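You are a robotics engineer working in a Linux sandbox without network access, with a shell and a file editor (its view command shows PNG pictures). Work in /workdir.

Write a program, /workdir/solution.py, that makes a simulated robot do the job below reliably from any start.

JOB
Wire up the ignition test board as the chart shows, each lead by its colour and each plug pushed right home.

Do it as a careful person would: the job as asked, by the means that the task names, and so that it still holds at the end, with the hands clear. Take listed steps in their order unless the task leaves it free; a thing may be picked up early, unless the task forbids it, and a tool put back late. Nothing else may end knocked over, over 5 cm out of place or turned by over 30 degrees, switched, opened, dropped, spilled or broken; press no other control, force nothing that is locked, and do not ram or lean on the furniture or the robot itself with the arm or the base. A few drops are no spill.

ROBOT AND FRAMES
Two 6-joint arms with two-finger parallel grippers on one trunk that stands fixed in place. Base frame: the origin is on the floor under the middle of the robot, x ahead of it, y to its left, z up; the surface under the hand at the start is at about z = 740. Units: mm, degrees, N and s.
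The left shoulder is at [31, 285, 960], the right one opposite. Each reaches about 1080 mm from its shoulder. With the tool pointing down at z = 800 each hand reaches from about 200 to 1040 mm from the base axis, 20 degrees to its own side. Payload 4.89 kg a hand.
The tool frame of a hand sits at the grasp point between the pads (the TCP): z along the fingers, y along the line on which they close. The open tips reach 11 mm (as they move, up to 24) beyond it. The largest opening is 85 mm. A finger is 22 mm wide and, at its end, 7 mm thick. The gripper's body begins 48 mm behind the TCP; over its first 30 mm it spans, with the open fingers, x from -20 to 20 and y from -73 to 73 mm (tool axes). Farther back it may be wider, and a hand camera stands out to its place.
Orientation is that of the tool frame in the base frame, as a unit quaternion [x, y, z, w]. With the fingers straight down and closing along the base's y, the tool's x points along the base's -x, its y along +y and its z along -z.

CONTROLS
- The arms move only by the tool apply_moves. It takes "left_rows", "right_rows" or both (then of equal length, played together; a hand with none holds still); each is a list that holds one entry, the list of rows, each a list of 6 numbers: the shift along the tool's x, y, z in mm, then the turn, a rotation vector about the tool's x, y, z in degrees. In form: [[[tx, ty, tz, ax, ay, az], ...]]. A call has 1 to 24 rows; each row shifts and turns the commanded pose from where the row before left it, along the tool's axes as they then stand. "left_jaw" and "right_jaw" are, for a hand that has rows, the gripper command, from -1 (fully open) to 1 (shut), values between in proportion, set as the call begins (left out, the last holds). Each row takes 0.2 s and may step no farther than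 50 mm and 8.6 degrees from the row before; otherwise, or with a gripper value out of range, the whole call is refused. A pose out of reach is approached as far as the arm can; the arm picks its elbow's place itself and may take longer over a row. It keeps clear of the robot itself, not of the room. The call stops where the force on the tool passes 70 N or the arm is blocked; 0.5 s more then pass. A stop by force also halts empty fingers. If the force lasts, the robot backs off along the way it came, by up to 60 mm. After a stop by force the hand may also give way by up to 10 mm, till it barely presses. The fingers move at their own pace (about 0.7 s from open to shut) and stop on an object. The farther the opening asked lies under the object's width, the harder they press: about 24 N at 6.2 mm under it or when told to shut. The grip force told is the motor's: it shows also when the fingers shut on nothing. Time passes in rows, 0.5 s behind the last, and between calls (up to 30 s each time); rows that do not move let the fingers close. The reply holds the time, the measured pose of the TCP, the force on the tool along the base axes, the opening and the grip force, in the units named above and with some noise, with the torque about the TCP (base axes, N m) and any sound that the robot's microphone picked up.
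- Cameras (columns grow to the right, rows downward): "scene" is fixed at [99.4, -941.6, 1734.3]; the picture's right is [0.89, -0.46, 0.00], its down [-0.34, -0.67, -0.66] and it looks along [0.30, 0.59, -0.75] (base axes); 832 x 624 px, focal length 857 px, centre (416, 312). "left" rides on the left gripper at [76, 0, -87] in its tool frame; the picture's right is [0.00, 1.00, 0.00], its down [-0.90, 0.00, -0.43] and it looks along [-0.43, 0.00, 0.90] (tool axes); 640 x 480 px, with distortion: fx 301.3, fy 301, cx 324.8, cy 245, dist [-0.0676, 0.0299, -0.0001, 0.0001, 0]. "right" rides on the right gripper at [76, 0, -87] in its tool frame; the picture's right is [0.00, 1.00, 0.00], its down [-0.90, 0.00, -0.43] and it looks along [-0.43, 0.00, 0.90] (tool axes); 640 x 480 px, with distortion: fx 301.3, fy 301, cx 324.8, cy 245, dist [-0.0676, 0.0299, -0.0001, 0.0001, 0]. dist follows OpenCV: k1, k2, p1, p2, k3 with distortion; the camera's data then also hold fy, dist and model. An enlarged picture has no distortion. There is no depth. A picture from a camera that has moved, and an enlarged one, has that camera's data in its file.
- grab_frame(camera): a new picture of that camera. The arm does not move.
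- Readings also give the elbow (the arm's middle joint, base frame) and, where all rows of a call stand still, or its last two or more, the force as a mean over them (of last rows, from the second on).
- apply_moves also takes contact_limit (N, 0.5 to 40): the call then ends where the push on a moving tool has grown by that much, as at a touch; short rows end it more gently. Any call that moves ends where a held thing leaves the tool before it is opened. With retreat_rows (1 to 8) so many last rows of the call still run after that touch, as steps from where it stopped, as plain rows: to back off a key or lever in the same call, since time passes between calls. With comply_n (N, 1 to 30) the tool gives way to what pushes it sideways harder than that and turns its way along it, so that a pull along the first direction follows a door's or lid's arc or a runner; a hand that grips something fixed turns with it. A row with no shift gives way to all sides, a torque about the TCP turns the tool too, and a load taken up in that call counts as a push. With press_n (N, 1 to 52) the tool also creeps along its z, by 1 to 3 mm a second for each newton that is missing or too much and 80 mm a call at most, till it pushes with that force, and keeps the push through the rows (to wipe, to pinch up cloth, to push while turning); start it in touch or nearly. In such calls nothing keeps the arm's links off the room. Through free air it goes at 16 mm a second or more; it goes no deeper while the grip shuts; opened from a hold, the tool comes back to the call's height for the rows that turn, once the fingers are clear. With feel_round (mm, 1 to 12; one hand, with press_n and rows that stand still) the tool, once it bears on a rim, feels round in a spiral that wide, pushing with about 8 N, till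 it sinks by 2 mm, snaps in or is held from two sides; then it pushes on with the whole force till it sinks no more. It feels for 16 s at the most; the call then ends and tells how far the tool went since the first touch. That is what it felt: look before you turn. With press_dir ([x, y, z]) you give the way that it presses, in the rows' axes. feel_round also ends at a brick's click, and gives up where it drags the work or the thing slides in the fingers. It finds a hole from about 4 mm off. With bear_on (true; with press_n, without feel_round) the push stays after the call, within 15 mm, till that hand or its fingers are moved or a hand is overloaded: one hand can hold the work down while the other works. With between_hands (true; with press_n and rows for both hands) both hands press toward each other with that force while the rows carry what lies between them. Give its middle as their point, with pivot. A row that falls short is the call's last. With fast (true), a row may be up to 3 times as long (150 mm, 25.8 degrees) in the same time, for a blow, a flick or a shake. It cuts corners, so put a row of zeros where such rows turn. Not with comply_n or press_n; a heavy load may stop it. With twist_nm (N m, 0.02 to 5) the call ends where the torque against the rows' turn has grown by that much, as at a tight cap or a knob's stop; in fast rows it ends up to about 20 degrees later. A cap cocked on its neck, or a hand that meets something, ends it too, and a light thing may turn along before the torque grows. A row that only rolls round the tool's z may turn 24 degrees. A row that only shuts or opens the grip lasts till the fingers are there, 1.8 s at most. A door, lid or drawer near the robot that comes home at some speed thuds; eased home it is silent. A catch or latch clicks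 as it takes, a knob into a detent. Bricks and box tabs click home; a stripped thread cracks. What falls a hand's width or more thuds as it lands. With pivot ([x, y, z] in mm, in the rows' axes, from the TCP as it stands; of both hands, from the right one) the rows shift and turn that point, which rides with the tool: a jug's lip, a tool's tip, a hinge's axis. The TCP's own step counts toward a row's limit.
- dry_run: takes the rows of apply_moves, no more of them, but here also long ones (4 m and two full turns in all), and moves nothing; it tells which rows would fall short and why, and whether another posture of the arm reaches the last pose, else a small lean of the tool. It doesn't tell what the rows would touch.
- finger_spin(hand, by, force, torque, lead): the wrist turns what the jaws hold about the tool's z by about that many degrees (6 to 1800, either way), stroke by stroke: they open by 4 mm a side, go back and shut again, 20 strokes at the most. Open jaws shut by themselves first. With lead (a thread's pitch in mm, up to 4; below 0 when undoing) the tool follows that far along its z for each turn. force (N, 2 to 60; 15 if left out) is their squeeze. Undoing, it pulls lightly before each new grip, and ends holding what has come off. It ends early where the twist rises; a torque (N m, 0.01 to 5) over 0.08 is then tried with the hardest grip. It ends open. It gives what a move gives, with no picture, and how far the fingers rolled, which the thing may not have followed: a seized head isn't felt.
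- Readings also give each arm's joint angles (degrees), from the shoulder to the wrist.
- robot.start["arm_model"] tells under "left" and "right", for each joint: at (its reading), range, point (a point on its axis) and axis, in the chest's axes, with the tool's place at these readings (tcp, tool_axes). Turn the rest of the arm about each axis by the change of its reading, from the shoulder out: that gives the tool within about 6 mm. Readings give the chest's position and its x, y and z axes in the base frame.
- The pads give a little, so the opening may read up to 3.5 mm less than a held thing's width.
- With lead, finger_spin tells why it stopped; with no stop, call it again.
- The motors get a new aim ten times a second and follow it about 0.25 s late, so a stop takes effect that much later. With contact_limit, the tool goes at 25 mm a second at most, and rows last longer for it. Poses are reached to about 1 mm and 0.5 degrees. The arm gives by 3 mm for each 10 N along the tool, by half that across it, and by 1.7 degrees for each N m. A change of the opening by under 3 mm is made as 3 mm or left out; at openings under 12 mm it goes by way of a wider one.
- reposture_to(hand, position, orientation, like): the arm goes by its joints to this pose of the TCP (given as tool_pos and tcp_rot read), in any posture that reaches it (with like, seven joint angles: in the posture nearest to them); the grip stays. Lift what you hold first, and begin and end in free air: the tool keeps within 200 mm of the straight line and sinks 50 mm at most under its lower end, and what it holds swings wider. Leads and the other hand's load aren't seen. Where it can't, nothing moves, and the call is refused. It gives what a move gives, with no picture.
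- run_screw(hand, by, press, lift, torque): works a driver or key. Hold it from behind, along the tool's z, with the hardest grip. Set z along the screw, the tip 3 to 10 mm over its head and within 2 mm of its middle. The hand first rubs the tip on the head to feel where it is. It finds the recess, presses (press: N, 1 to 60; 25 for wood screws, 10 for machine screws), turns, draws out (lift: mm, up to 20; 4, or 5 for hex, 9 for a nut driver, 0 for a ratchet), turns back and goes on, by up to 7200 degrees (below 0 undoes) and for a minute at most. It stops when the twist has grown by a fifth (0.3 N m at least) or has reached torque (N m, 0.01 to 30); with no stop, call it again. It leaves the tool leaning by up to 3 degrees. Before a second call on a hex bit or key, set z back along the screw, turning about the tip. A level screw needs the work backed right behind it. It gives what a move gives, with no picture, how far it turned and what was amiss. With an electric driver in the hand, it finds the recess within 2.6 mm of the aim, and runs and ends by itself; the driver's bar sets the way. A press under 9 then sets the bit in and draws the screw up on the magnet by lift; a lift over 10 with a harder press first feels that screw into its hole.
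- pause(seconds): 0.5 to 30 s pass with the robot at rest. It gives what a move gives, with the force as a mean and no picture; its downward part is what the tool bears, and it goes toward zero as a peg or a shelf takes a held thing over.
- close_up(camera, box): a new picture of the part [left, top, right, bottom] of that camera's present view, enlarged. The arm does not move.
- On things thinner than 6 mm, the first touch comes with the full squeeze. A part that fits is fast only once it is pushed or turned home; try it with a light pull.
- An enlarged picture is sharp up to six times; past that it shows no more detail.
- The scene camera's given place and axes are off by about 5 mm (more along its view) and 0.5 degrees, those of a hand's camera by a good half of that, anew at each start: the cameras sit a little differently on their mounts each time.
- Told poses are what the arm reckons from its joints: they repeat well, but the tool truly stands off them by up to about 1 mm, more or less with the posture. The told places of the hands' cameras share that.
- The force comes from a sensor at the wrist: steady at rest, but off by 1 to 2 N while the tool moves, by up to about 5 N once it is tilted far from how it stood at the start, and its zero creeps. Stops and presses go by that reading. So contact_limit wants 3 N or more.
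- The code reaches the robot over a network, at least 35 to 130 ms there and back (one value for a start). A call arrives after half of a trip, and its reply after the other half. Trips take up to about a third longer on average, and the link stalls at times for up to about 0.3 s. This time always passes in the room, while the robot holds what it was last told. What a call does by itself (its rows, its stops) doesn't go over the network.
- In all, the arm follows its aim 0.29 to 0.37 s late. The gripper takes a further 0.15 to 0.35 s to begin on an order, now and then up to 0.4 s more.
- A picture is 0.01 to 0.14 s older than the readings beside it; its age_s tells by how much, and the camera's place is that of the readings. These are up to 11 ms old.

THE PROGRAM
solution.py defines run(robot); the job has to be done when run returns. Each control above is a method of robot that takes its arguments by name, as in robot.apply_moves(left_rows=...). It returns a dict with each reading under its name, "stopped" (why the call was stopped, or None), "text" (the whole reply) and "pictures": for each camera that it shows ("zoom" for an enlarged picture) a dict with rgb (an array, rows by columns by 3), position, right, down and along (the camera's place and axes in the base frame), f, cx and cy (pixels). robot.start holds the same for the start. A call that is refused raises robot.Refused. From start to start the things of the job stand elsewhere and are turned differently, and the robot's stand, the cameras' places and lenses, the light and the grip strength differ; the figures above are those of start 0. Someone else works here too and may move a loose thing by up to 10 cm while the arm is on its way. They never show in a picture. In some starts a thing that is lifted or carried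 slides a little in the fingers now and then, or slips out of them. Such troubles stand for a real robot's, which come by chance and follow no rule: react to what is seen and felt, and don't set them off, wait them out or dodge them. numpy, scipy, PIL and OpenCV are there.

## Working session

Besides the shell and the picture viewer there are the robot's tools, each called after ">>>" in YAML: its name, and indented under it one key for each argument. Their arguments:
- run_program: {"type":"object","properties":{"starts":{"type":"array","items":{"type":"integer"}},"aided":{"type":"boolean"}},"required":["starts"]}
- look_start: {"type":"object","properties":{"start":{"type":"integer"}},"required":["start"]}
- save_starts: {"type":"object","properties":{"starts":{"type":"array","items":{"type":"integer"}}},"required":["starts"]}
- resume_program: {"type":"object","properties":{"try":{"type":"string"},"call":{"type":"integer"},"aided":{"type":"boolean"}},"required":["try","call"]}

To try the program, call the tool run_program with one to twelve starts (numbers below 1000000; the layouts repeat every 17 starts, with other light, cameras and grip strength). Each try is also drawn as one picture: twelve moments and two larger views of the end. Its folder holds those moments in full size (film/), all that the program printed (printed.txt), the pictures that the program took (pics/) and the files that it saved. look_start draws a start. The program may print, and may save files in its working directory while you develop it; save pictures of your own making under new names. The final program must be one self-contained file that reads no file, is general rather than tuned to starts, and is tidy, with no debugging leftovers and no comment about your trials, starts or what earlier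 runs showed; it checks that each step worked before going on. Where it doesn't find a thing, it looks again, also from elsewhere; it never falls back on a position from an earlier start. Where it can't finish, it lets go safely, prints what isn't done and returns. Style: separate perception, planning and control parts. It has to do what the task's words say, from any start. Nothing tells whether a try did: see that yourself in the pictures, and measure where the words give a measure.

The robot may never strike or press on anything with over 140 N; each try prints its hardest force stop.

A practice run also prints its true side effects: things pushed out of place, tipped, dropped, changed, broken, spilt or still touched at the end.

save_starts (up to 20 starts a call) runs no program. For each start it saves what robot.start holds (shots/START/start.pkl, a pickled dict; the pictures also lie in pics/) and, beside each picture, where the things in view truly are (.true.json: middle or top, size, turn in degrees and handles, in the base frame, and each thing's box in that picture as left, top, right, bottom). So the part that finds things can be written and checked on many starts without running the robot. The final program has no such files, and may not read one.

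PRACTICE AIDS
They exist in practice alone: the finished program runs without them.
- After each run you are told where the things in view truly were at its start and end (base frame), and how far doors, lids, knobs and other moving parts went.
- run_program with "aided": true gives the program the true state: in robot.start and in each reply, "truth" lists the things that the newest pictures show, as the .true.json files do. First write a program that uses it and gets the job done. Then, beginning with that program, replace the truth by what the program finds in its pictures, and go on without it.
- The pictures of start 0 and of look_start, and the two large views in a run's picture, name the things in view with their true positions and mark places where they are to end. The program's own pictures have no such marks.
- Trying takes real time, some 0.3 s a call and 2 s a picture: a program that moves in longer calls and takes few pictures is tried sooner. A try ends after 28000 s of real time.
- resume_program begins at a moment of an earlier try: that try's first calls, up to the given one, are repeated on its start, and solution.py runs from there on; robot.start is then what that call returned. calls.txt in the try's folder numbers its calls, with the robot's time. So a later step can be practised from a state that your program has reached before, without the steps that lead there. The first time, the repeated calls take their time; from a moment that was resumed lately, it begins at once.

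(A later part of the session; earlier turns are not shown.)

```bash
cd /workdir && cat src/e_motion.py
```

```text
# ======================================================================================
# Planning: poses, arms and clearance
# ======================================================================================

WRIST = 242.0   # how far behind the TCP the wrist's last two axes meet
CAMERA_PLACE = np.array([76.0, 0.0, -87.0])
CAMERA_CLEAR_VIEW = unit([-0.21, 0.0, 0.98])   # the middle of what the fingers leave free
TRAVEL_Z = BENCH_Z + 230       # over the arches of the leads that are plugged in
LOW_TRAVEL_Z = BENCH_Z + 125   # over the leads that lie before the board


@dataclass(frozen=True)
class Pose:
    """A tool pose with a level closing line.

    At yaw 0 the camera is on the robot's side; a positive pitch swings the fingers forward."""
    position: np.ndarray
    yaw: float = 0.0
    pitch: float = 0.0

    @cached_property
    def axes(self):
        forward, sin, cos = heading(self.yaw), np.sin(np.radians(self.pitch)), np.cos(np.radians(self.pitch))
        return np.column_stack([-cos * forward - sin * UP, heading(self.yaw + 90), sin * forward - cos * UP])

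    def moved(self, shift):
        return replace(self, position=self.position + shift)

    def at_height(self, z):
        return replace(self, position=np.r_[self.position[:2], z])


def pose_with(tool_point, place, yaw, pitch):
    """The pose that puts a point given in the tool frame at a place in the room."""
    return Pose(place - Pose(place, yaw, pitch).axes @ tool_point, yaw, pitch)


def pose_looking_at(target, distance, yaw, pitch):
    return pose_with(CAMERA_PLACE + distance * CAMERA_CLEAR_VIEW, target, yaw, pitch)


def interpolate(start, waypoints, step, turn):
    """Evenly spaced poses from start through the waypoints."""
    poses = []
    for goal in waypoints:
        shift, yaw, pitch = goal.position - start.position, goal.yaw - start.yaw, goal.pitch - start.pitch
        count = int(np.ceil(max(np.linalg.norm(shift) / step, np.hypot(yaw, pitch) / turn, 1) - 1e-6))
        poses += [Pose(start.position + t * shift, start.yaw + t * yaw, start.pitch + t * pitch)
                  for t in np.arange(1, count + 1) / count]
        start = goal
    return poses


class ArmModel:
    """Forward and inverse kinematics from the robot's own description of an arm."""

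    def __init__(self, model, chest):
        self.moving = [i for i, axis in enumerate(model["axis"]) if np.any(axis)]
        self.rest = np.array(model["at"])[self.moving]
        self.limits = np.array(model["range"])[self.moving]
        self.points = np.array(model["point"])[self.moving] + chest
        self.joint_axes = unit(np.array(model["axis"])[self.moving])
        self.tcp, self.tool = np.array(model["tcp"]) + chest, np.array(model["tool_axes"]).T

    def forward(self, joints):
        """The TCP, the tool's axes, and a point and the direction of each joint's axis."""
        turns = Rotation.from_rotvec(self.joint_axes * (joints - self.rest)[:, None], degrees=True).as_matrix()
        rotation, shift, points, axes = np.eye(3), np.zeros(3), [], []
        for point, axis, turn in zip(self.points, self.joint_axes, turns):
            points.append(rotation @ point + shift)
            axes.append(rotation @ axis)
            rotation = rotation @ turn
            shift = points[-1] - rotation @ point
        return rotation @ self.tcp + shift, rotation @ self.tool, np.array(points), np.array(axes)

    def inverse(self, pose, joints):
        """Joint angles close to the given ones that reach the pose, or None."""
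        start, goal_axes = joints, pose.axes
        for _ in range(8):
            tcp, tool, points, axes = self.forward(joints)
            error = np.r_[(pose.position - tcp) / 300, 0.5 * np.cross(tool.T, goal_axes.T).sum(0)]
            if np.linalg.norm(error) < 5e-3:
                return joints if np.abs(joints - start).max() < 30 else None
            jacobian = np.vstack([np.cross(axes, tcp - points).T / 300, axes.T])
            joints = joints + np.degrees(np.linalg.solve(jacobian.T @ jacobian + 1e-4 * np.eye(6), jacobian.T @ error))
        return None

    def joints_for(self, pose):
        """The joint angles for an upright pose in the posture that the arm starts in."""
        joints = self.rest
        for step in interpolate(Pose(self.tcp), [pose], 30, 12):
            joints = self.inverse(step, joints)
        return joints

    def joint_slack(self, joints):
        """How many degrees the joints are from their ends, from a folded or straight elbow and a straight wrist."""
        return min((joints - self.limits[:, 0]).min() - 3, (self.limits[:, 1] - joints).min() - 3,
                   joints[2] - 20, 157 - joints[2], abs(joints[4]) - 12, 168 - abs(joints[4]))

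    def balls(self, joints):
        """Balls (x, y, z, radius) that cover the shoulder, the upper arm, the forearm and the wrist."""
        tcp, tool, points, axes = self.forward(joints)
        elbow = points[2] - axes[1] * ((points[2] - points[1]) @ axes[1])
        parts = ((points[1::-1], 75), (np.linspace(points[1], elbow, 9), 60), (np.linspace(points[2], points[3], 6), 60),
                 ([points[4], tcp - WRIST * tool[:, 2]], 61))
        return [np.column_stack([centres, np.full(len(centres), radius)]) for centres, radius in parts]


@cache
def finger_balls(opening):
    """Balls that cover the two fingers and their links, in the tool frame."""
    inner = opening / 2
    tip = PAD_TIP - 13 * (opening / 85) ** 2.2
    one = [(x, inner + 4, tip - 4, 4) for x in (-7, 0, 7)]
    one += [(x, inner + 7, tip - back, 7) for x in (-4.5, 4.5) for back in (12, 21, 30)]
    one += [(x, inner + out, tip - back, 9) for x in (-5, 5) for out, back in ((17, 35), (24, 40), (33, 49))]
    one += [(0, 0.5 * inner + 42, -44, 11), (0, 0.2 * inner + 54, -66, 12)]
    one += [(x, 0.5 * inner + 18, -38, 12) for x in (-8, 8)]
    one = np.array(one, float)
    return np.vstack([one, one * [1, -1, 1, 1]])


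HAND_BALLS = np.array([(0, -22, -66, 24), (0, 22, -66, 24), (0, 0, -105, 40), (0, 0, -145, 44), (0, 0, -190, 46),
                       (45, 0, -112, 20), (80, 0, -100, 27)], float)


def placed(balls, pose):
    return np.column_stack([balls[:, :3] @ pose.axes.T + pose.position, balls[:, 3]])


def hand_balls(pose, opening):
    return placed(np.vstack([HAND_BALLS, finger_balls(opening)]), pose)


# The board's plate, its socket blocks and its parts: from and to along the row, front to back, and top.
BOARD_BOXES = np.array([
    (-58, 678, -36, 104, -31), (-20, 20, -27, 13, 0), (65, 185, -27, 13, 0), (220, 260, -27, 13, 0),
    (310, 390, -27, 13, 0), (440, 520, -27, 13, 0), (585, 625, -27, 13, 0),
    (-36, 36, 18, 92, 0), (80, 170, 13, 74, -4), (222, 258, 18, 56, 8), (310, 390, 13, 92, -6),
    (450, 510, 13, 72, -2), (558, 652, 15, 72, 30)], float)
BENCH_FRONT = -290.0
CHART_FOOT, CHART_LEAN = 100.0, np.radians(25)   # nothing is moved behind this slope


class Room:
    """What the arms must keep clear of."""

    def __init__(self, arm_bases):
        self.arm_bases = arm_bases
        self.board = None
        self.plugged = {}    # socket name: colour
        self.phantoms = []   # what looked like a plug from afar, but not from close by
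        self.tried = {"grasp": [], "pinch": []}   # places where a lead was reached for

    def empty_sockets(self, colour):
        return [name for name in WIRING[colour] if name not in self.plugged]

    def times_tried(self, kind, place):
        return sum(np.linalg.norm(earlier - place) < 9 for earlier in self.tried[kind])

    def is_phantom(self, colour, place):
        return any(p.colour == colour and np.linalg.norm((p.centre - place)[:2]) < 15 for p in self.phantoms)

    def is_on_bench(self, place):
        return place[2] < BENCH_Z + 28 and self.board.local(place)[1] < BOARD_BOXES[0, 2]

    def doubt(self, colour, place):
        """How much less a plug's score counts at this place."""
        return 0.3 * self.is_phantom(colour, place) + 0.15 * (not self.is_on_bench(place))

    def may_hold_loose_plug(self, colour, points):
        """Whether each point is near the board, outside its parts and away from that lead's plugged end."""
        u, v, _ = self.board.local(points).T
        free = self.clearance(np.column_stack([points, np.zeros(len(points))])) > 1
        for name in WIRING[colour]:
            free &= (np.hypot(u - SOCKETS[name], v) > 22) | (name not in self.plugged)
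        return free & (u > -270) & (u < 870) & (v > BENCH_FRONT + 14) & (points[:, 2] < BENCH_Z + 110)

    def clearance(self, balls):
        """The gap from each ball to the board, its plugs and the chart."""
        if self.board is None:
            return balls[:, 2] - balls[:, 3] - (BENCH_Z + 150)
        u, v, z = self.board.local(balls[:, :3]).T
        boxes = np.vstack([BOARD_BOXES] + [(SOCKETS[s] - 6, SOCKETS[s] + 6, -6, 6, 45) for s in self.plugged]).T[..., None]
        outside = np.array([np.maximum(boxes[0] - u, u - boxes[1]), np.maximum(boxes[2] - v, v - boxes[3]), z - boxes[4]])
        to_boxes = np.linalg.norm(np.maximum(outside, 0), axis=0) + np.minimum(outside.max(0), 0)
        to_chart = (CHART_FOOT - v) * np.cos(CHART_LEAN) + (balls[:, 2] - BENCH_Z) * np.sin(CHART_LEAN)
        return np.minimum(to_boxes.min(0), to_chart) - balls[:, 3]

    def elbow_room(self, pose):
        """A quick guess at how much nearer to an arm's base the wrist could be."""
        wrist = pose.position - WRIST * pose.axes[:, 2]
        return np.linalg.norm((self.arm_bases - wrist)[:, :2], axis=1).min() - 298

    def hand_gap(self, pose, opening):
        """The hand's least gap to the board, the chart and (but for the fingers) the bench."""
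        hand, fingers = placed(HAND_BALLS, pose), placed(finger_balls(opening), pose)
        gaps = self.clearance(np.vstack([hand + [0, 0, 0, 5], fingers]))
        return min(gaps.min(), (hand[:, 2] - hand[:, 3]).min() - BENCH_Z - 5)


def gap_between(balls, others):
    if not len(others):
        return np.inf
    return (np.linalg.norm(balls[:, None, :3] - others[:, :3], axis=2) - balls[:, 3:] - others[:, 3]).min()


@dataclass(frozen=True)
class ArmState:
    hand: str
    pose: Pose
    joints: np.ndarray
    opening: float


class Router:
    """Finds ways for one arm that keep it clear of the room, of itself and of the other arm."""

    def __init__(self, models, room):
        self.models, self.room = models, room

    def body(self, state):
        return np.vstack(self.models[state.hand].balls(state.joints) + [hand_balls(state.pose, state.opening)])

    def slacks(self, state, obstacle):
        """The room to spare in each respect; none should be negative."""
        model, hand = self.models[state.hand], hand_balls(state.pose, state.opening)
        shoulder, upper_arm, forearm, wrist = model.balls(state.joints)
        lower_arm = np.vstack([forearm, wrist])
        return np.array([
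            model.joint_slack(state.joints),
            self.room.hand_gap(state.pose, state.opening),
            min(self.room.clearance(lower_arm).min(), (lower_arm[:, 2] - lower_arm[:, 3]).min() - BENCH_Z) - 8,
            gap_between(np.vstack([shoulder, upper_arm, lower_arm, hand]), obstacle) - 22,
            gap_between(hand, shoulder[:1]) - 70,
            gap_between(wrist, upper_arm) - 25,
            np.hypot(wrist[:, 0], wrist[:, 1]).min() - 190])

    def follow(self, state, waypoints, obstacle=()):
        """The arm's state at the end of the waypoints, or None if the way isn't open.

        An arm that is already too near to something may go on if it gets no nearer."""
        least = np.minimum(self.slacks(state, obstacle) - 0.5, 0)
        for pose in interpolate(state.pose, waypoints, 30, 12):
            state = replace(state, pose=pose, joints=self.models[state.hand].inverse(pose, state.joints))
            if state.joints is None or np.any(self.slacks(state, obstacle) < least):
                return None
        return state

    def ways_up(self, pose):
        """Poses by which a hand may rise from a pose, or come down to it, without sweeping through leads."""
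        yield pose.at_height(max(pose.position[2], TRAVEL_Z))
        if self.room.board and pose.position[2] < TRAVEL_Z and self.room.board.local(pose.position)[1] < -90:
            yield pose.at_height(max(pose.position[2], LOW_TRAVEL_Z))

    def route(self, state, goal, obstacle=()):
        """Waypoints to the goal that pass over the leads, and the state there; or None."""
        for up in self.ways_up(state.pose):
            risen = self.follow(state, [up], obstacle)
            for down in self.ways_up(goal) if risen else ():
                for across in crossings(up, down):
                    reached = self.follow(risen, across + [down, goal], obstacle)
                    if reached:
                        return [up] + across + [down, goal], reached
        return None


def crossings(start, goal):
    """Lists of waypoints between two raised poses: straight, higher, or farther from the shoulders."""
    low = [pose for pose in (start, goal) if pose.position[2] < TRAVEL_Z]
    if len(low) != 1:
        yield []
    (x, y, _), yaw = (start.position + goal.position) / 2, (start.yaw + goal.yaw) / 2
    for pose in low:
        yield [Pose(np.array([max(pose.position[0], 340), 0.5 * pose.position[1], TRAVEL_Z]), pose.yaw, 0.5 * pose.pitch)]
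    yield [Pose(np.array([max(x, 450), y, TRAVEL_Z + 30]), yaw, 0)]
    yield [Pose(np.r_[max(p.position[0], 450), p.position[1], TRAVEL_Z + 50], p.yaw, 0) for p in (start, goal)]
```

```bash
cd /workdir && cat src/f_plans.py src/g_control.py
```

```text
# ======================================================================================
# Planning: grasps, and which plug goes next
# ======================================================================================

LEANS = (45, 52, 38)      # how far the hand leans back over the wire as it takes a plug, the best first
PLUGGING_YAWS = (0, 15, -15, 30, -30, 45, -45, 60, -60)   # of the hand to the board, the best first
GRASP_OPENING = 26
HOVER = 60                # the height over a grasp from which the hand takes its first close look
STAND_OFF = 55            # how far the open hand draws back from a plug in its socket
TRAIL = 200               # how far from its plugged end a lead's other plug comes to lie, at most
BLOCKED = 10.0            # the cost of what can't be done


def parking_pose(hand):
    return Pose(np.array([380.0, 520.0 if hand == "left" else -520.0, 1030.0]))


def hands_for(board, place):
    """The two hands, first the one on whose half of the board the place is."""
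    return HANDS if board.local(place)[0] < 300 else HANDS[::-1]


def survey_poses(target):
    """Poses that look down on a place from the corners of a triangle, with stand-ins for each corner."""
    over, beyond = pose_looking_at(target, 320, 0, -10), pose_looking_at(target, 370, 0, -28)
    return [[over.moved([0, 75, 0]), beyond.moved([0, 90, 0])],
            [pose_looking_at(target, 330, 0, 10), beyond],
            [over.moved([0, -75, 0]), beyond.moved([0, -90, 0])]]


def grasp_pose(plug, lean):
    """The pads' low corner goes just past the barrel's axis, so that they bear on its rear half."""
    under = unit(plug.axis[2] * plug.axis - UP)
    slope = np.tan(np.radians(lean))
    corner = plug.point(-6.5 + 2.5 * (slope - 1 / slope)) + (BARREL_R - 1) * under
    return pose_with([-PAD_HALF_WIDTH, 0, PAD_TIP], corner, yaw_of(-plug.axis), plug.tilt - lean)


def free_leans(room, plug):
    for lean in LEANS:
        pose = grasp_pose(plug, lean)
        if room.elbow_room(pose) > -10 and room.hand_gap(pose, GRASP_OPENING) > 1.5:
            yield lean


def upright_pose(held, tip_place, yaw):
    """The pose that stands a held plug (given in the tool frame) upright with its tip at a place."""
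    return pose_with(held.point(PIN_TIP), tip_place, yaw, float(np.degrees(np.arctan2(held.axis[0], held.axis[2]))))


def pressing_pose(socket, proud, yaw):
    """The pose in which the pads' low corners rest on the shoulder of a plug that stands in a socket."""
    shoulder = socket + (PIN_TIP + BARREL_END - HOME_DEPTH + proud) * UP
    return pose_with([PAD_HALF_WIDTH - 1, 0, PAD_TIP], shoulder, yaw, 30)


def stood_off(pose):
    return pose.moved(-STAND_OFF * pose.axes[:, 2])


def carry_way(board, pose, held, socket, yaw):
    """From a grasp, low over the bench, to just over the socket; the plug is turned upright on the way."""
    centre = held.out_of_frame(pose.position, pose.axes).centre
    rise = max(30, BENCH_Z + (60 if board.local(centre)[1] < -60 else 115) - centre[2])
    front = socket - 45 * heading(yaw)
    before = upright_pose(held, front + 22 * UP, yaw)
    halfway = np.r_[(centre + front)[:2] / 2, max(centre[2] + rise, SOCKET_Z + 46)]
    turned = pose_with(held.centre, halfway, 0.7 * pose.yaw + 0.3 * yaw, 0.4 * before.pitch)
    return [pose.moved(rise * UP), turned, before, upright_pose(held, socket + 18 * UP, yaw)]


def watch_poses(room, hand, socket, holder_yaw):
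    """Poses from which a hand's camera sees a held plug from its own side, past the plugs that are in."""
    side = 1 if hand == "left" else -1
    for bearing, elevation in ((20, 35), (30, 35), (8, 35), (35, 45), (-15, 30), (0, 50), (-30, 40)):
        pose = pose_looking_at(socket + 12 * UP, 300, holder_yaw - side * (90 + bearing), 78 - elevation)
        sight = socket - np.outer(np.arange(16, 150, 4), pose.axes @ CAMERA_CLEAR_VIEW)
        if room.clearance(np.column_stack([sight, np.full(len(sight), BARREL_R + 1)])).min() > 0:
            yield pose


@dataclass(frozen=True, eq=False)
class Transfer:
    """Taking a plug to a socket."""
    plug: Plug
    socket: str
    cost: float


@dataclass(frozen=True)
class Shift:
    """Pinching a lead, or hooking it with shut fingers, and taking it elsewhere."""
    plug: Plug
    pinch: Pose
    opening: float
    way: list
    then: Transfer | None
    cost: float


class Strategy:
    """Weighs the ways to go on with one lead.  A cost under 1 means that no trouble is expected."""

    def __init__(self, room, colour, ends, clutter):
        self.room, self.board, self.colour, self.ends, self.clutter = room, room.board, colour, ends, clutter
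        self.sockets = room.empty_sockets(colour)

    def crowding(self, pose, opening):
        """The gap from the closing fingers to the other leads."""
        return min(gap_between(placed(finger_balls(width), pose), self.clutter) for width in (opening, opening - 10))

    def grasp_cost(self, plug):
        lean = next(free_leans(self.room, plug), None)
        if lean is None:
            return BLOCKED
        pose = grasp_pose(plug, lean)
        return (1.6 * ramp(self.crowding(pose, GRASP_OPENING), 2.5, 0) + 0.3 * ramp(self.room.elbow_room(pose), 25, 0)
                + 0.8 * min(self.room.times_tried("grasp", plug.centre), 5))

    def trailing_cost(self, first, second, socket):
        """How badly the second plug will lie once the first is in the socket."""
        place = self.board.socket(socket)
        out = (second.centre - place) * [1, 1, 0]
        distance = np.linalg.norm(out)
        rest = np.r_[(place + out * min(1, TRAIL / distance))[:2], BENCH_Z + BARREL_R]
        along, back, _ = self.board.local(rest) - self.board.local(place)
        wire_side = -np.sign(first.axis @ self.board.axes[:, 0])
        past_hand = np.degrees(np.arctan2(wire_side * along, -back))
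        cramped = ramp(self.room.elbow_room(grasp_pose(Plug(self.colour, rest, unit(out)), LEANS[0])), 10, -10)
        return (0.5 * cramped + 1.2 * ramp(back, -125, -85) + 0.9 * ramp(past_hand, 25, -5) + 0.9 * ramp(distance, 175, 110)
                + 0.3 * ramp(gap_between(np.r_[rest, BARREL_R][None], self.clutter), 25, 5) + 0.001 * distance)

    def transfers(self, plugs=None):
        """All ways to plug in one of the loose ends, the best first."""
        plugs = plugs or [end.plug for end in self.ends]
        options = []
        for plug, second in zip(plugs, plugs[::-1]):
            cost = self.grasp_cost(plug)
            options += [Transfer(plug, name, cost + (self.trailing_cost(plug, second, name) if second is not plug else 0))
                        for name in self.sockets]
        return sorted(options, key=lambda option: option.cost)

    def resting_places(self, end):
        """Other places on the bench for this end's plug, each with the transfer that would follow and its cost."""
        partner = next((e.plug for e in self.ends if e is not end), None)
        plugged = [name for name in WIRING[self.colour] if name not in self.sockets]
        anchor = self.board.socket(plugged[0]) if plugged else partner.centre if partner else end.wire[-1]
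        here = self.board.local(end.plug.centre)[0]
        for along in np.arange(max(here - 180, -130), min(here + 180, 735), 30):
            for back in np.arange(-110, -231, -24):
                place = self.board.place(along, back, BENCH_Z + BARREL_R)
                out = (place - anchor) * [1, 1, 0]
                distance, moved = np.linalg.norm(out), np.linalg.norm(place - end.plug.centre)
                if moved < 30 or not (TRAIL - 40 < distance < TRAIL + 5 if plugged else 230 < distance < 390):
                    continue
                plugs = [Plug(self.colour, place, unit(out))]
                if partner:
                    plugs.append(replace(partner, centre=partner.centre + max(distance - 305, 0) * unit(out)))
                crowded = ramp(gap_between(np.r_[place, BARREL_R][None], self.clutter), 35, 10)
                then = self.transfers(plugs)[0]
                yield plugs[0], then, then.cost + 0.6 * crowded + 0.002 * moved + 0.3 * ramp(back, -150, -110)

    def pinches(self, end):
        """Upright grips on the plug or its wire: the cost, the pose, the opening and the length that hangs from it."""
        plug, wire = end.plug, end.wire
        handles = [(cost, plug.point(along), plug.axis, opening, 0.0) for cost, along, opening in
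                   ((0.0, 0, 25), (0.1, 0, 19), (0.15, 13, 19), (0.25, PIN_TIP + 2, 13))]
        handles += [(0.005 * length, wire[i], unit(wire[i + 2] - wire[i - 2]), 16, length)
                    for i in range(2, min(len(wire) - 2, 30), 2) for length in [i * WIRE_STEP - CONE_END]]
        for cost, point, tangent, opening, length in handles:
            pose = pose_with([0, 0, PAD_TIP], np.r_[point[:2], max(point[2] - 10, BENCH_Z)], yaw_of(tangent), 0)
            if (abs(tangent[2]) < 0.85 and self.room.elbow_room(pose) > -10
                    and self.room.hand_gap(pose, opening) > 2 and self.crowding(pose, opening) > 0.5):
                yield cost + 0.7 * self.room.times_tried("pinch", pose.position), pose, opening, length

    def shifts(self):
        """Ways to lay one of the ends where the next transfer is easier, the best first."""
        options = []
        for end in self.ends:
            places = sorted(self.resting_places(end), key=lambda place: place[2])[:16]
            pinches = sorted(self.pinches(end), key=lambda pinch: pinch[0])[:5]
            for (pinch_cost, pinch, opening, length), (goal, then, cost) in product(pinches, places):
                swing = wrap(yaw_of(goal.axis) - yaw_of(end.plug.axis))
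                arm = Rotation.from_euler("z", swing, degrees=True).apply(pinch.position - end.plug.centre)
                down = Pose(goal.centre + arm)
                down = down.at_height(max(down.position[2], BENCH_Z + PAD_TIP) + 2)
                if self.room.elbow_room(down) < -5 or np.linalg.norm(down.position - pinch.position) < 25:
                    continue
                z = pinch.position[2] + (75 if gap_between(end.balls[:16], self.clutter) < 4 else 30)
                if not self.room.is_on_bench(end.plug.centre):
                    z = max(z, SOCKET_Z + PAD_TIP + 40 + length)
                for yaw in (wrap(pinch.yaw), wrap(pinch.yaw + 180)):
                    start, down = replace(pinch, yaw=yaw), replace(down, yaw=yaw + swing)
                    options.append(Shift(end.plug, start, opening, [start.at_height(z), down.at_height(z), down], then,
                                         cost + pinch_cost + 0.002 * abs(swing) + 0.0005 * abs(yaw)))
        return sorted(options, key=lambda option: option.cost)

    def rakes(self):
        """Ways to drag a wire off the board's front edge, where there is no room to pinch it."""
        back = self.board.axes[:, 1]
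        for i, end, pitch in product(range(0, 30, 2), self.ends, (25, 45)):
            if i < len(end.wire) and end.wire[i, 2] < BENCH_Z + 10 and self.board.local(end.wire[i])[1] > -90:
                corner = np.r_[(end.wire[i] + 8 * back)[:2], BENCH_Z]
                hook, drawn = (pose_with([PAD_HALF_WIDTH, 0, PAD_TIP], place, self.board.yaw, lean)
                               for place, lean in ((corner, pitch), (corner - 90 * back + UP, 10)))
                if (self.room.hand_gap(hook, 0) > 1 and self.crowding(hook, 10) > 0
                        and self.room.times_tried("pinch", hook.position) < 2):
                    yield Shift(end.plug, hook, 0, [hook.moved(UP - 10 * back), drawn], None, BLOCKED / 2)


@dataclass(frozen=True)
class Manner:
    """Which hand makes a transfer, how it leans over the plug, and its yaw at the socket."""
    hand: str
    lean: float
    yaw: float


class Reach:
    """Finds the hand that can make a whole transfer or shift while the other one is parked."""

    def __init__(self, router, parked):
        self.router, self.room, self.parked = router, router.room, parked
        self.manner = cache(self.find_manner)

    def arrive(self, hand, pose, opening):
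        """The arm's state after it has come down on a pose from its hover, or None."""
        state, obstacle = replace(self.parked[hand], opening=opening), self.router.body(self.parked[other(hand)])
        route = self.router.route(state, pose.moved(HOVER * UP), obstacle)
        return route and self.router.follow(route[1], [pose], obstacle)

    def go_on(self, state, waypoints):
        return state and self.router.follow(state, waypoints, self.router.body(self.parked[other(state.hand)]))

    def can_be_watched(self, state, socket):
        watcher, holder = self.parked[other(state.hand)], self.router.body(state)
        return any(self.router.route(watcher, pose, holder) for pose in watch_poses(self.room, watcher.hand, socket, state.pose.yaw))

    def find_manner(self, transfer):
        board = self.room.board
        socket = board.socket(transfer.socket)
        for lean in free_leans(self.room, transfer.plug):
            grasp = grasp_pose(transfer.plug, lean)
            held = transfer.plug.into_frame(grasp.position, grasp.axes)
            holding = [replace(state, opening=2 * BARREL_R) for hand in hands_for(board, socket)
                       for state in [self.arrive(hand, grasp, GRASP_OPENING)] if state]
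            for yaw in board.yaw + np.array(PLUGGING_YAWS):
                home = upright_pose(held, socket - HOME_DEPTH * UP, yaw)
                for state in holding if self.room.hand_gap(home, 22) > 0 else ():
                    state = self.go_on(state, carry_way(board, grasp, held, socket, yaw))
                    if self.go_on(state, [home, stood_off(home)]) and self.can_be_watched(state, socket):
                        return Manner(state.hand, lean, yaw)
        return None

    def next_move(self, strategy, may_shift):
        """The best transfer that can be made; or, if that promises trouble, a shift.  Returns it with its manner or hand."""
        transfer = next((option for option in strategy.transfers() if option.cost < BLOCKED and self.manner(option)), None)
        cost = transfer.cost if transfer else BLOCKED
        if cost > 1.1 and (may_shift or not transfer):
            shifts = [shift for shift in strategy.shifts() if shift.cost < cost]
            promising = islice((shift for shift in shifts if self.manner(shift.then)), 40)
            for shift in chain(promising, [] if cost < 3 else chain(shifts[:40], strategy.rakes())):
                hand = self.hand_for(shift)
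                if hand:
                    return shift, hand
        return transfer, transfer and self.manner(transfer)

    def hand_for(self, shift):
        return next((hand for hand in hands_for(self.room.board, shift.pinch.position)
                     if self.go_on(self.arrive(hand, shift.pinch, shift.opening), shift.way)), None)


# ======================================================================================
# Control: moving and looking
# ======================================================================================

class Link:
    """Passes calls to the robot, and keeps its newest readings and the sounds that it has heard."""

    def __init__(self, robot):
        self.robot, self.readings, self.sounds = robot, dict(robot.start), set()

    def call(self, control, **arguments):
        reply = getattr(self.robot, control)(**arguments)
        self.readings.update({key: value for key, value in reply.items() if key.startswith(HANDS)})
        heard = " ".join(line for line in reply["text"].splitlines() if line.startswith("heard"))
        self.sounds |= {sound for sound in ("snap", "pop") if sound in heard}
        return reply


class Hand:
    """Moves one hand and takes its pictures."""

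    def __init__(self, link, name):
        self.name, self.call, self.readings = name, link.call, link.readings
        self.model = ArmModel(link.readings["arm_model"][name], np.array(link.readings["chest position"]))
        self.mount = Mount(np.zeros(3), np.zeros(3), np.ones(3))
        self.pose = Pose(self.position)
        self.resync()
        self.lens = View(link.readings["pictures"][name], name, self.mount)
        self.lens_place = (self.lens.told_position - self.position) @ self.axes
        self.lens_axes = self.axes.T @ self.lens.told_axes

    def read(self, what):
        return np.array(self.readings[f"{self.name}_{what}"], float)

    position = property(lambda self: self.read("tool_pos"))
    axes = property(lambda self: Rotation.from_quat(self.read("tcp_rot")).as_matrix())
    force = property(lambda self: self.read("ft_force"))
    opening = property(lambda self: round(float(self.read("opening")), 1))
    state = property(lambda self: ArmState(self.name, self.pose, self.read("joint angles")[self.model.moving], self.opening))

    def resync(self):
        """Take the measured pose as the commanded one, as the robot does after a stop."""
        self.commanded = self.position, self.axes
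        side, along = self.axes[:, 1], self.axes[:, 2]
        yaw = self.pose.yaw + wrap(yaw_of(side) - 90 - self.pose.yaw)
        self.pose = Pose(self.position, yaw, float(np.degrees(np.arctan2(along @ heading(yaw), -along[2]))))

    def trim(self):
        """At rest in free air, correct what the commanded pose is thought to be, so that errors don't add up."""
        askew = Rotation.from_matrix(self.commanded[1].T @ self.axes).magnitude() > np.radians(0.6)
        self.commanded = self.position, self.axes if askew else self.commanded[1]

    def move(self, waypoints, step=45.0, turn=8.0, opening=None, rest=1, **options):
        """Go through the waypoints and rest for some rows.  Returns why the robot stopped short, or None."""
        poses = interpolate(self.pose, list(waypoints) + [waypoints[-1]] * rest, step, turn)
        if opening is not None:
            options[f"{self.name}_jaw"] = float(np.clip(1 - 2 * opening / 85, -1, 1))
        while poses:
            rows = []
            while poses and len(rows) < 24:
                position, axes = self.commanded
                shift = (poses[0].position - position) @ axes
                spin = Rotation.from_matrix(axes.T @ poses[0].axes).as_rotvec(degrees=True)
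                share = min(1.0, 49 / max(np.linalg.norm(shift), 1), 8.5 / max(np.linalg.norm(spin), 1))
                rows.append([round(float(x), 5) for x in share * np.r_[shift, spin]])
                self.commanded = (position + share * axes @ shift,
                                  axes @ Rotation.from_rotvec(share * spin, degrees=True).as_matrix())
                if share == 1.0:
                    self.pose = poses.pop(0)
            reply = self.call("apply_moves", **{f"{self.name}_rows": [rows]}, **options)
            trouble = reply["stopped"] or next((remark for remark in reply if "out of reach" in remark), None)
            if trouble:
                self.resync()
                return trouble
        return None

    def settle(self, goal, **options):
        """Go to a pose in free air and take out what the arm falls short of it."""
        stopped = self.move([goal], step=12, turn=5, **options)
        for _ in range(2):
            if stopped or np.linalg.norm(goal.position - self.position) < 0.6:
                break
            self.trim()
            stopped = self.move([goal])
        return stopped

    def grip(self, opening):
        return self.move([self.pose], opening=opening, rest=0)

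    def fingers(self, margin):
        balls = finger_balls(self.opening)
        return np.column_stack([balls[:, :3] @ self.axes.T + self.position, balls[:, 3] + margin])

    def look(self):
        view = View(self.call("grab_frame", camera=self.name)["pictures"][self.name], self.name, self.mount)
        view.hide(self.fingers(2))
        return view

    def camera(self):
        """The camera's model as the hand now stands."""
        self.lens.told_position, self.lens.told_axes = self.position + self.axes @ self.lens_place, self.axes @ self.lens_axes
        self.lens.use_mount(self.mount.shift, self.mount.turn)
        return self.lens

    def sees(self, target):
        lens = self.camera()
        sight = unit(target - lens.position)
        fingers = self.fingers(6)
        past = np.linalg.norm(np.cross(fingers[:, :3] - lens.position, sight), axis=1) > fingers[:, 3]
        return lens.shows(lens.project(target), 25) and past.all()

    def look_closely(self, target, radius):
        """An enlarged picture of what lies within radius of the target."""
        lens = self.camera()
        half = np.clip(radius * lens.pixels_per_mm(target), 40, 220) * np.array([4 / 3, 1])
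        middle = np.clip(lens.project(target), half, lens.size - half)
        box = [int(round(x)) for x in np.r_[middle - half, middle + half]]
        return View(self.call("close_up", camera=self.name, box=box)["pictures"]["zoom"], self.name, self.mount)


class Robot:
    """The two hands, and moves that keep them clear of each other."""

    def __init__(self, robot):
        link = Link(robot)
        self.sounds = link.sounds
        self.hands = {name: Hand(link, name) for name in HANDS}
        self.room = Room(np.array([hand.model.points[0] for hand in self.hands.values()]))
        self.router = Router({name: hand.model for name, hand in self.hands.items()}, self.room)
        self.parked = {name: ArmState(name, parking_pose(name), hand.model.joints_for(parking_pose(name)), GRASP_OPENING)
                       for name, hand in self.hands.items()}

    def partner(self, hand):
        return self.hands[other(hand.name)]

    def nearest_first(self, place):
        return [self.hands[name] for name in hands_for(self.room.board, place)]

    def can_follow(self, hand, waypoints):
        return self.router.follow(hand.state, waypoints, self.router.body(self.partner(hand).state)) is not None

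    def go(self, hand, goal, opening=None):
        """Travel to a pose past the other arm as it stands.  Returns whether the hand got there."""
        state = replace(hand.state, opening=max(hand.opening, opening or 0))
        route = self.router.route(state, goal, self.router.body(self.partner(hand).state))
        if route is None or hand.move(route[0], opening=opening):
            return False
        hand.trim()
        return np.linalg.norm(hand.position - goal.position) < 8

    def park(self, hand):
        """Take a hand out of the way, by a step aside first if need be.  Returns whether it is there."""
        goal = parking_pose(hand.name)
        if np.linalg.norm(hand.position - goal.position) < 8 or self.go(hand, goal):
            return True
        inward = -np.sign(hand.position[1])
        for shift in ([0, 0, 40], [50, 0, 30], [0, 80 * inward, 30], [60, 100 * inward, 60], [-40, 0, 30]):
            aside = [hand.pose.moved(np.array(shift, float))]
            if self.can_follow(hand, aside) and not hand.move(aside, step=20) and self.go(hand, goal):
                return True
        return False

    def clear_for(self, hand):
        """Park the other hand, and this one first if it stands in its way."""
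        partner = self.partner(hand)
        return self.park(partner) or (self.park(hand) and self.park(partner))

    def go_alone(self, hand, goal, opening=None):
        """Like go, but the other hand makes way if it has to."""
        if self.go(hand, goal, opening):
            return True
        if not self.router.route(self.parked[hand.name], goal, self.router.body(self.parked[other(hand.name)])):
            return False
        return self.clear_for(hand) and (self.go(hand, goal, opening) or (self.park(hand) and self.go(hand, goal, opening)))
```

```bash
cd /workdir && cat src/h_job.py
```

```text
# ======================================================================================
# Control: handling one plug
# ======================================================================================

def holds_plug(hand):
    return 2 * BARREL_R - 2 < hand.opening < 2 * BARREL_R + 2.5


def rise(hand, opening):
    """Open the fingers and take the hand straight up out of the leads."""
    hand.grip(opening)
    hand.move([hand.pose.moved(HOVER * UP)], step=20)


def sight_plug(hand, plug, reach, swing):
    view = hand.look_closely(plug.centre, 34 + reach)
    view.hide(hand.fingers(0))
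    seen = track_plug(view, plug, reach, swing)
    return seen if seen.score > PLUG_SEEN and min(barrel_contrasts([view], seen), default=1) > 0.15 else None


def touch_down(hand, pose, step):
    """Lower the hand to a pose until it meets something.  Returns whether it did."""
    for _ in range(2):
        touched = hand.move([pose], step=step, contact_limit=4)
        if hand.position[2] < pose.position[2] + 6:
            break
    return bool(touched)


def pick(room, hand, plug, lean):
    """From the hover, take the plug, following it if it moves.  Returns it in the tool frame, or None."""
    for _ in range(4):
        if plug is None or room.hand_gap(grasp_pose(plug, lean), GRASP_OPENING) < 0:
            return None
        hand.move([grasp_pose(plug, lean).moved(15 * UP)], step=15, turn=6, opening=GRASP_OPENING)
        plug, before = sight_plug(hand, plug, 12, 30), plug
        if plug is not None and np.linalg.norm(plug.centre - before.centre) < 4 and plug.axis @ before.axis > 0.985:
            break
    else:
        return None

    grasp = grasp_pose(plug, lean)
    on_bench = lowest_point(plug.centre, plug.axis) < BENCH_Z + 4 and plug.tilt < 15
    hand.move([grasp.moved(7 * UP)], step=6, rest=0)
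    touched = touch_down(hand, grasp.moved(-3 * on_bench * UP), 1.5)
    if hand.position[2] > grasp.position[2] + 3.5:
        return None
    plug = sight_plug(hand, plug, 8, 20)
    if plug is None or abs(plug.into_frame(hand.position, hand.axes).centre[1]) > GRASP_OPENING / 2 - BARREL_R + 1:
        return None
    hand.move([grasp_pose(plug, lean).at_height(hand.position[2] + (0.7 if touched else 0))], step=4, turn=4, rest=0)
    hand.grip(0)
    if not holds_plug(hand):
        return None
    held = plug.into_frame(hand.position, hand.axes)
    return replace(held, centre=held.centre * [1, 0, 1], axis=unit(held.axis * [1, 0, 1]))


class Plugging:
    """Brings a plug that hovers over its socket home, with the other hand's camera watching from the side."""

    def __init__(self, robot, hand, held, socket, yaw):
        self.robot, self.hand, self.watcher = robot, hand, robot.partner(hand)
        self.held, self.socket, self.yaw = held, socket, yaw
        self.offsets = {}

    @property
    def plug(self):
        return self.held.out_of_frame(self.hand.position, self.hand.axes)

    @property
    def depth(self):
        return self.socket[2] - self.plug.point(PIN_TIP)[2]

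    def pose(self, height):
        return upright_pose(self.held, self.socket + height * UP, self.yaw)

    def look(self, find_holes=False):
        """Both cameras' views, each shifted so that the socket's hole is where it belongs."""
        views = [hand.look_closely(self.socket + max(14 - self.depth, 14) * UP * 0.8, 30) for hand in (self.hand, self.watcher)]
        for view in views:
            pixel = find_hole(view, self.socket, 4) if find_holes else None
            if pixel is not None:
                self.offsets[view.hand] = view.offset_to(self.socket, pixel)
            view.position = view.position + self.offsets.get(view.hand, 0)
        fingers = self.hand.fingers(0.5)
        closing = self.hand.axes[:, 1]
        views[1].hide(fingers[((fingers[:, :3] - self.hand.position) @ closing) * ((views[1].position - self.socket) @ closing) > 0])
        return views

    def measure(self, views, reach, swing):
        """Learn how the plug sits in the fingers.  Returns whether it was seen."""
        seen = fit_held_plug(views, self.plug, self.hand.axes[:, 1], reach, swing)
        if seen.score > HELD_SEEN:
            self.held = seen.into_frame(self.hand.position, self.hand.axes)
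        return seen.score > HELD_SEEN

    def watch_from(self, pose):
        """Bring the other hand's camera to that pose and find the plug.  Returns whether it was seen."""
        self.offsets = {}
        return (not self.hand.settle(self.pose(18)) and self.robot.go(self.watcher, pose)
                and holds_plug(self.hand) and self.measure(self.look(find_holes=True), 9, 32))

    def line_up(self):
        """Stand the plug upright just over the hole.  Returns whether that was seen to be so."""
        for tolerance in (0.8, 0.8, 1.0, 1.2):
            if self.robot.room.hand_gap(self.pose(-HOME_DEPTH / 2), 2 * BARREL_R) < -1:
                return False
            if self.plug.tilt < 84:
                self.hand.move([self.pose(max(-self.depth, 10))], step=10, turn=6, rest=0)
            if self.hand.settle(self.pose(3.5)) or not holds_plug(self.hand) or not self.measure(self.look(), 3, 8):
                return False
            if np.linalg.norm((self.plug.point(PIN_TIP) - self.socket)[:2]) < tolerance and self.plug.tilt > 86:
                return True
        return False

    def feel_for_hole(self):
        """Let the pin slide round on the rim.  Returns whether it sank in."""
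        hand = self.hand
        hand.move([hand.pose.at_height(hand.position[2] + 0.5)], step=4)
        hand.move([hand.pose], press_n=12, feel_round=4, press_dir=[float(x) for x in -UP @ hand.axes])
        hand.resync()
        return self.depth > 3.4

    def push(self):
        """Push the plug in, and on after its snap.  Returns False if the pin didn't find the hole."""
        hand = self.hand
        self.robot.sounds.discard("snap")
        top = hand.pose.moved(self.socket - self.plug.point(PIN_TIP))
        hand.move([top.moved(1.5 * UP)], rest=3)
        rest_force = hand.force[2]
        hand.move([top.moved(-6.5 * UP)], step=2, rest=3)
        if self.depth < 3.4 and hand.force[2] - rest_force > 7:
            if not self.feel_for_hole():
                hand.move([top.moved(6 * UP)], step=4)
                return False
            top = hand.pose.at_height(top.position[2])
        for command in np.arange(14, 27, 2.5):
            stopped = hand.move([top.moved(-command * UP)], step=2, rest=2)
            pad_corner = hand.position + hand.axes @ [PAD_HALF_WIDTH, 0, PAD_TIP]
            enough = 21 if "snap" in self.robot.sounds else 30
            if stopped or pad_corner[2] < self.socket[2] + 1 or hand.force[2] - rest_force > enough:
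                break
        return True

    def plug_in(self):
        """Line up and push, watching from another side if that fails.  Returns whether the pin went in."""
        tries = 0
        for pose in watch_poses(self.robot.room, self.watcher.name, self.socket, self.yaw):
            if tries == 3 or not holds_plug(self.hand):
                break
            if self.watch_from(pose):
                tries += 1
                if self.line_up() and self.push():
                    return True
        return False

    def standing(self):
        """How far the released plug stands proud, or None if it isn't in the socket."""
        views = [hand.look_closely(self.socket + 14 * UP, 30) for hand in (self.hand, self.watcher)]
        for view in views:
            view.position = view.position + self.offsets.get(view.hand, 0)
        return standing_height(views, self.held.colour, self.socket)


def let_go(hand):
    """Ease off a plug in its socket, open, and draw back along the fingers."""
    hand.move([hand.pose.at_height(hand.position[2] - 0.5)], step=3, rest=0)
    hand.grip(22)
    hand.move([stood_off(hand.pose)], step=14)


def press_down(hand, on_shoulder):
    """Push a plug that stands in its socket home by the barrel's shoulder, the fingers round its cone."""
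    over = on_shoulder.moved(4 * UP)
    hand.move([stood_off(over)], step=20, opening=20, rest=0)
    if not hand.settle(over):
        hand.grip(7)
        hand.move([over], rest=3)
        rest_force = hand.force[2]
        for command in np.arange(6, 30, 2.5):
            if hand.move([on_shoulder.moved(-command * UP)], step=2, rest=2) or hand.force[2] - rest_force > 24:
                break
    let_go(hand)


def withdraw(robot, hand):
    """Draw back from the board's leads along the fingers as far as the arm can."""
    for distance in (70, 45, 20):
        way = [hand.pose.moved(-distance * hand.pose.axes[:, 2])]
        if robot.can_follow(hand, way):
            hand.move(way, step=25, rest=0)
            return


def put_back(hand, grasp, way):
    """Carry a plug that is still held back along the way to where it was taken, and let go."""
    if hand.opening > 2 and not hand.move(way[::-1] + [grasp.moved(12 * UP)], step=20, turn=7, rest=0):
        hand.move([grasp.moved(UP)], step=3, contact_limit=4)
    rise(hand, GRASP_OPENING)


# ======================================================================================
# Control: the whole job
# ======================================================================================

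class Job:
    MOST_STEPS = 50
    MOST_SHIFTS = 3   # in a row for one lead, before an awkward grasp is tried anyway

    def __init__(self, robot):
        self.robot = Robot(robot)
        self.room = self.robot.room
        self.ends = {colour: [] for colour in WIRING}   # each lead's loose ends as last seen
        self.shifts = Counter()                         # since the lead's last transfer was tried
        self.setbacks = Counter()                       # steps since its last plug went in

    @property
    def board(self):
        return self.room.board

    def unfinished(self):
        return [colour for colour in WIRING if self.room.empty_sockets(colour)]

    # ---------------------------------------------------------------- looking round

    def find_board(self):
        """Find the row of sockets, and from it how the hand cameras sit.  Returns whether that worked."""
        views = []
        for x, y in ((480, 220), (560, 160), (420, 320)):
            for hand, side in zip(self.robot.hands.values(), (1, -1)):
                if self.robot.go(hand, Pose(np.array([x, side * y, 1030.0]))):
                    views.append(hand.look())
            self.room.board = match_board(np.concatenate([spot_holes(view) for view in views] or [np.zeros((0, 3))]))
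            if self.board is not None:
                break
        else:
            return False
        survey = []
        for hand, along in zip(self.robot.hands.values(), (130, 480)):
            for pose in (pose_looking_at(self.board.place(along, -30, SOCKET_Z), 210, 0, 25),
                         pose_looking_at(self.board.place(along, -20, SOCKET_Z), 280, 70 if along > 300 else -70, 25)):
                if self.robot.go_alone(hand, pose):
                    views.append(hand.look())
            survey += self.look_round(self.board.place(along, -125, BENCH_Z))
        mounts = {name: hand.mount for name, hand in self.robot.hands.items()}
        for reach in (12, 4):
            self.room.board, counts = calibrate(views + survey, self.board, mounts, reach)
        self.note_leads(survey)
        return min(counts.values()) >= 4

    def look_round(self, place):
        """Up to three views of a place, taken by the nearer hand as far as it can."""
        views = []
        for poses in survey_poses(place):
            for hand, pose in product(self.robot.nearest_first(place), poses):
                if self.robot.go_alone(hand, pose, opening=GRASP_OPENING):
                    views.append(hand.look())
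                    break
        return views

    def note_leads(self, views):
        """Remember the loose ends that the views show.  Returns the colours of the leads seen whole."""
        whole = set()
        for colour in self.unfinished():
            ends = find_lead(views, colour, self.room)
            if len(ends) == len(self.room.empty_sockets(colour)):
                whole.add(colour)
            if len(ends) >= len(self.ends[colour]):
                self.ends[colour] = ends
        for colour in whole:
            self.ends[colour] = [replace(end, covered=is_covered(views, end, self.others(colour))) for end in self.ends[colour]]
        return whole

    def others(self, colour):
        return [end for name in self.unfinished() if name != colour for end in self.ends[name]]

    def search(self, colour):
        """Look for a lead where it is thought to be, then farther afield.  Returns the leads seen whole."""
        points = [self.board.socket(name) for name in WIRING[colour] if name in self.room.plugged]
        points += [end.plug.centre for end in self.ends[colour]]
        along = self.board.local(np.mean(points or [self.board.socket(name) for name in WIRING[colour]], axis=0))[0]
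        self.ends[colour], views = [], []
        for aside, back in ((0, -125), (0, -20), (-170, -150), (170, -150)):
            views += self.look_round(self.board.place(along + aside, back, BENCH_Z))
            whole = self.note_leads(views)
            while self.unmask(colour, views):
                self.ends[colour] = []
                whole = self.note_leads(views)
            if colour in whole:
                break
        return whole

    def unmask(self, colour, views):
        """Look closely at the lead's doubtful plugs.  Returns whether one of them newly turned out to be none."""
        for plug in (end.plug for end in self.ends[colour] if views):
            hand = self.robot.hands[views[-1].hand]
            if (colour == "black" or plug.score < 0.4) and not self.room.is_phantom(colour, plug.centre) and hand.sees(plug.centre):
                if sight_plug(hand, plug, 4, 10) is None:
                    self.room.phantoms.append(plug)
                    return True
        return False

    # ---------------------------------------------------------------- choosing

    def strategy(self, colour):
        clutter = [end.balls for end in self.others(colour)]
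        return Strategy(self.room, colour, self.ends[colour], np.vstack(clutter + [np.zeros((0, 4))]))

    def burden(self, colour):
        """Leads that lie on top go first, then those half plugged in, then the easy ones."""
        ends, begun = self.ends[colour], len(self.room.empty_sockets(colour)) == 1
        cost = min(self.strategy(colour).transfers()[0].cost, 2.5) if ends else 0
        return cost + 4 * sum(end.covered for end in ends) - 3 * begun + 1.5 * max(self.setbacks[colour] - 2, 0)

    def next_lead(self):
        """The lead to go on with, freshly seen."""
        fresh, searched = set(), set()
        while True:
            colour = min(self.unfinished(), key=self.burden)
            if colour in fresh | searched:
                return colour
            fresh |= self.search(colour)
            searched.add(colour)

    # ---------------------------------------------------------------- acting

    def step(self):
        """Plug in one more end, or lay a lead better for that."""
        colour = self.next_lead()
        reach = Reach(self.robot.router, self.robot.parked)
        move, how = reach.next_move(self.strategy(colour), may_shift=self.shifts[colour] < self.MOST_SHIFTS)
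        self.setbacks[colour] += 1
        if isinstance(move, Shift):
            self.shifts[colour] += 1
            self.shift(move, self.robot.hands[how])
            self.room.tried["pinch"].append(move.pinch.position)
        elif move:
            self.shifts[colour] = 0
            if self.transfer(move, how):
                self.setbacks[colour] = 0
            else:
                self.room.tried["grasp"].append(move.plug.centre)

    def come_over(self, hand, pose):
        return self.robot.clear_for(hand) and self.robot.go_alone(hand, pose.moved(HOVER * UP), opening=44)

    def confirm(self, hand, plug):
        """The plug as it is seen from the hover, or None if it isn't there."""
        seen = sight_plug(hand, plug, 18, 40)
        if seen is None:
            self.room.phantoms.append(plug)
        return seen

    def shift(self, shift, hand):
        """Take hold of the lead and lay it elsewhere, without tugging at it."""
        if not self.come_over(hand, shift.pinch):
            return
        pinch = shift.pinch
        if hand.sees(shift.plug.centre):
            seen = self.confirm(hand, shift.plug)
            if seen is None:
                return
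            corrected = pinch.moved((seen.centre - shift.plug.centre) * [1, 1, 0])
            if np.linalg.norm(pinch.position - seen.centre) < 40 and self.room.hand_gap(corrected, shift.opening) > 0:
                pinch = corrected
        hand.move([pinch.moved(30 * UP)], step=16, rest=2, opening=shift.opening)
        hand.settle(pinch.moved(14 * UP))
        touch_down(hand, pinch.moved(-2 * UP), 2)
        if hand.position[2] < pinch.position[2] + 4:
            hand.move([hand.pose.at_height(hand.position[2] + 0.5)], rest=0)
            hand.grip(0)
            hand.move(shift.way, step=12, rest=0, contact_limit=8)
        rise(hand, shift.opening + 6)

    def transfer(self, transfer, manner):
        """Take the plug to its socket.  Returns whether it is in."""
        robot, hand = self.robot, self.robot.hands[manner.hand]
        colour, socket = transfer.plug.colour, self.board.socket(transfer.socket)
        plug = self.come_over(hand, grasp_pose(transfer.plug, manner.lean)) and self.confirm(hand, transfer.plug)
        if not plug:
            return False
        held = pick(self.room, hand, plug, manner.lean)
        if held is None:
            rise(hand, GRASP_OPENING)
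            return False

        grasp = hand.pose
        way = carry_way(self.board, grasp, held, socket, manner.yaw)
        if hand.move(way, step=20, turn=7) or not holds_plug(hand):
            put_back(hand, grasp, way[:1])
            return False
        plugging = Plugging(robot, hand, held, socket, manner.yaw)
        if not plugging.plug_in():
            robot.park(plugging.watcher)
            put_back(hand, grasp, way)
            return False

        let_go(hand)
        proud = plugging.standing()
        if proud is not None and (proud > 0.4 or "snap" not in robot.sounds):
            press_down(hand, pressing_pose(socket, proud, manner.yaw))
            proud = plugging.standing()
        is_in = proud is not None or "snap" in robot.sounds
        if is_in:
            self.room.plugged[transfer.socket] = colour
            self.ends[colour] = [end for end in self.ends[colour] if end.plug is not transfer.plug]
        withdraw(robot, hand)
        robot.clear_for(hand)
        return is_in

    # ---------------------------------------------------------------- checking

    def examine(self, name):
        """How far the plug in that socket stands proud, or None.  A socket seen to be empty is noted as such."""
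        socket = self.board.socket(name)
        for yaw, pitch in ((0, 38), (30, 38), (-30, 38), (0, 15)):
            pose = pose_looking_at(socket + 12 * UP, 260, self.board.yaw + yaw, pitch)
            for hand in self.robot.nearest_first(socket):
                if self.robot.go_alone(hand, pose):
                    view = hand.look_closely(socket + 12 * UP, 30)
                    proud = standing_height([view], self.room.plugged[name], socket)
                    if proud is not None:
                        return proud
                    if find_hole(view, socket, 3) is not None:
                        del self.room.plugged[name]
                        return None
                    break
        return None

    def press_again(self, name, proud):
        socket = self.board.socket(name)
        for yaw, hand in product(PLUGGING_YAWS, self.robot.nearest_first(socket)):
            pose = pressing_pose(socket, proud, self.board.yaw + yaw)
            if self.robot.go_alone(hand, stood_off(pose.moved(4 * UP)), opening=20):
                press_down(hand, pose)
                withdraw(self.robot, hand)
                return

    def inspect(self):
        """Look at every plugged socket, and press what stands proud.  Returns those not seen to be right."""
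        self.robot.sounds.discard("pop")
        faults = []
        for name in sorted(self.room.plugged, key=SOCKETS.get):
            proud = self.examine(name)
            if proud is not None and proud > 1.1:
                self.press_again(name, proud)
                proud = self.examine(name)
            if name in self.room.plugged and (proud is None or proud > 1.6):
                faults.append(name)
        return faults

    def work(self):
        """Do the job.  Returns what is left undone."""
        if not self.find_board():
            return ["the board wasn't found"]
        steps = 0
        while True:
            while self.unfinished() and steps < self.MOST_STEPS:
                self.step()
                steps += 1
                if "pop" in self.robot.sounds:
                    self.inspect()
            faults = self.inspect()
            if not self.unfinished() or steps == self.MOST_STEPS:
                return ([f"no {colour} plug in {name}" for colour in WIRING for name in self.room.empty_sockets(colour)]
                        + [f"the plug in {name} wasn't seen to be home" for name in faults])

    def stand_back(self):
        for hand in self.robot.hands.values():
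            self.robot.park(hand)


def run(robot):
    job = Job(robot)
    undone = job.work()
    job.stand_back()
    print("Not done: " + "; ".join(undone) if undone else "All five leads are plugged in as the chart shows.")
```

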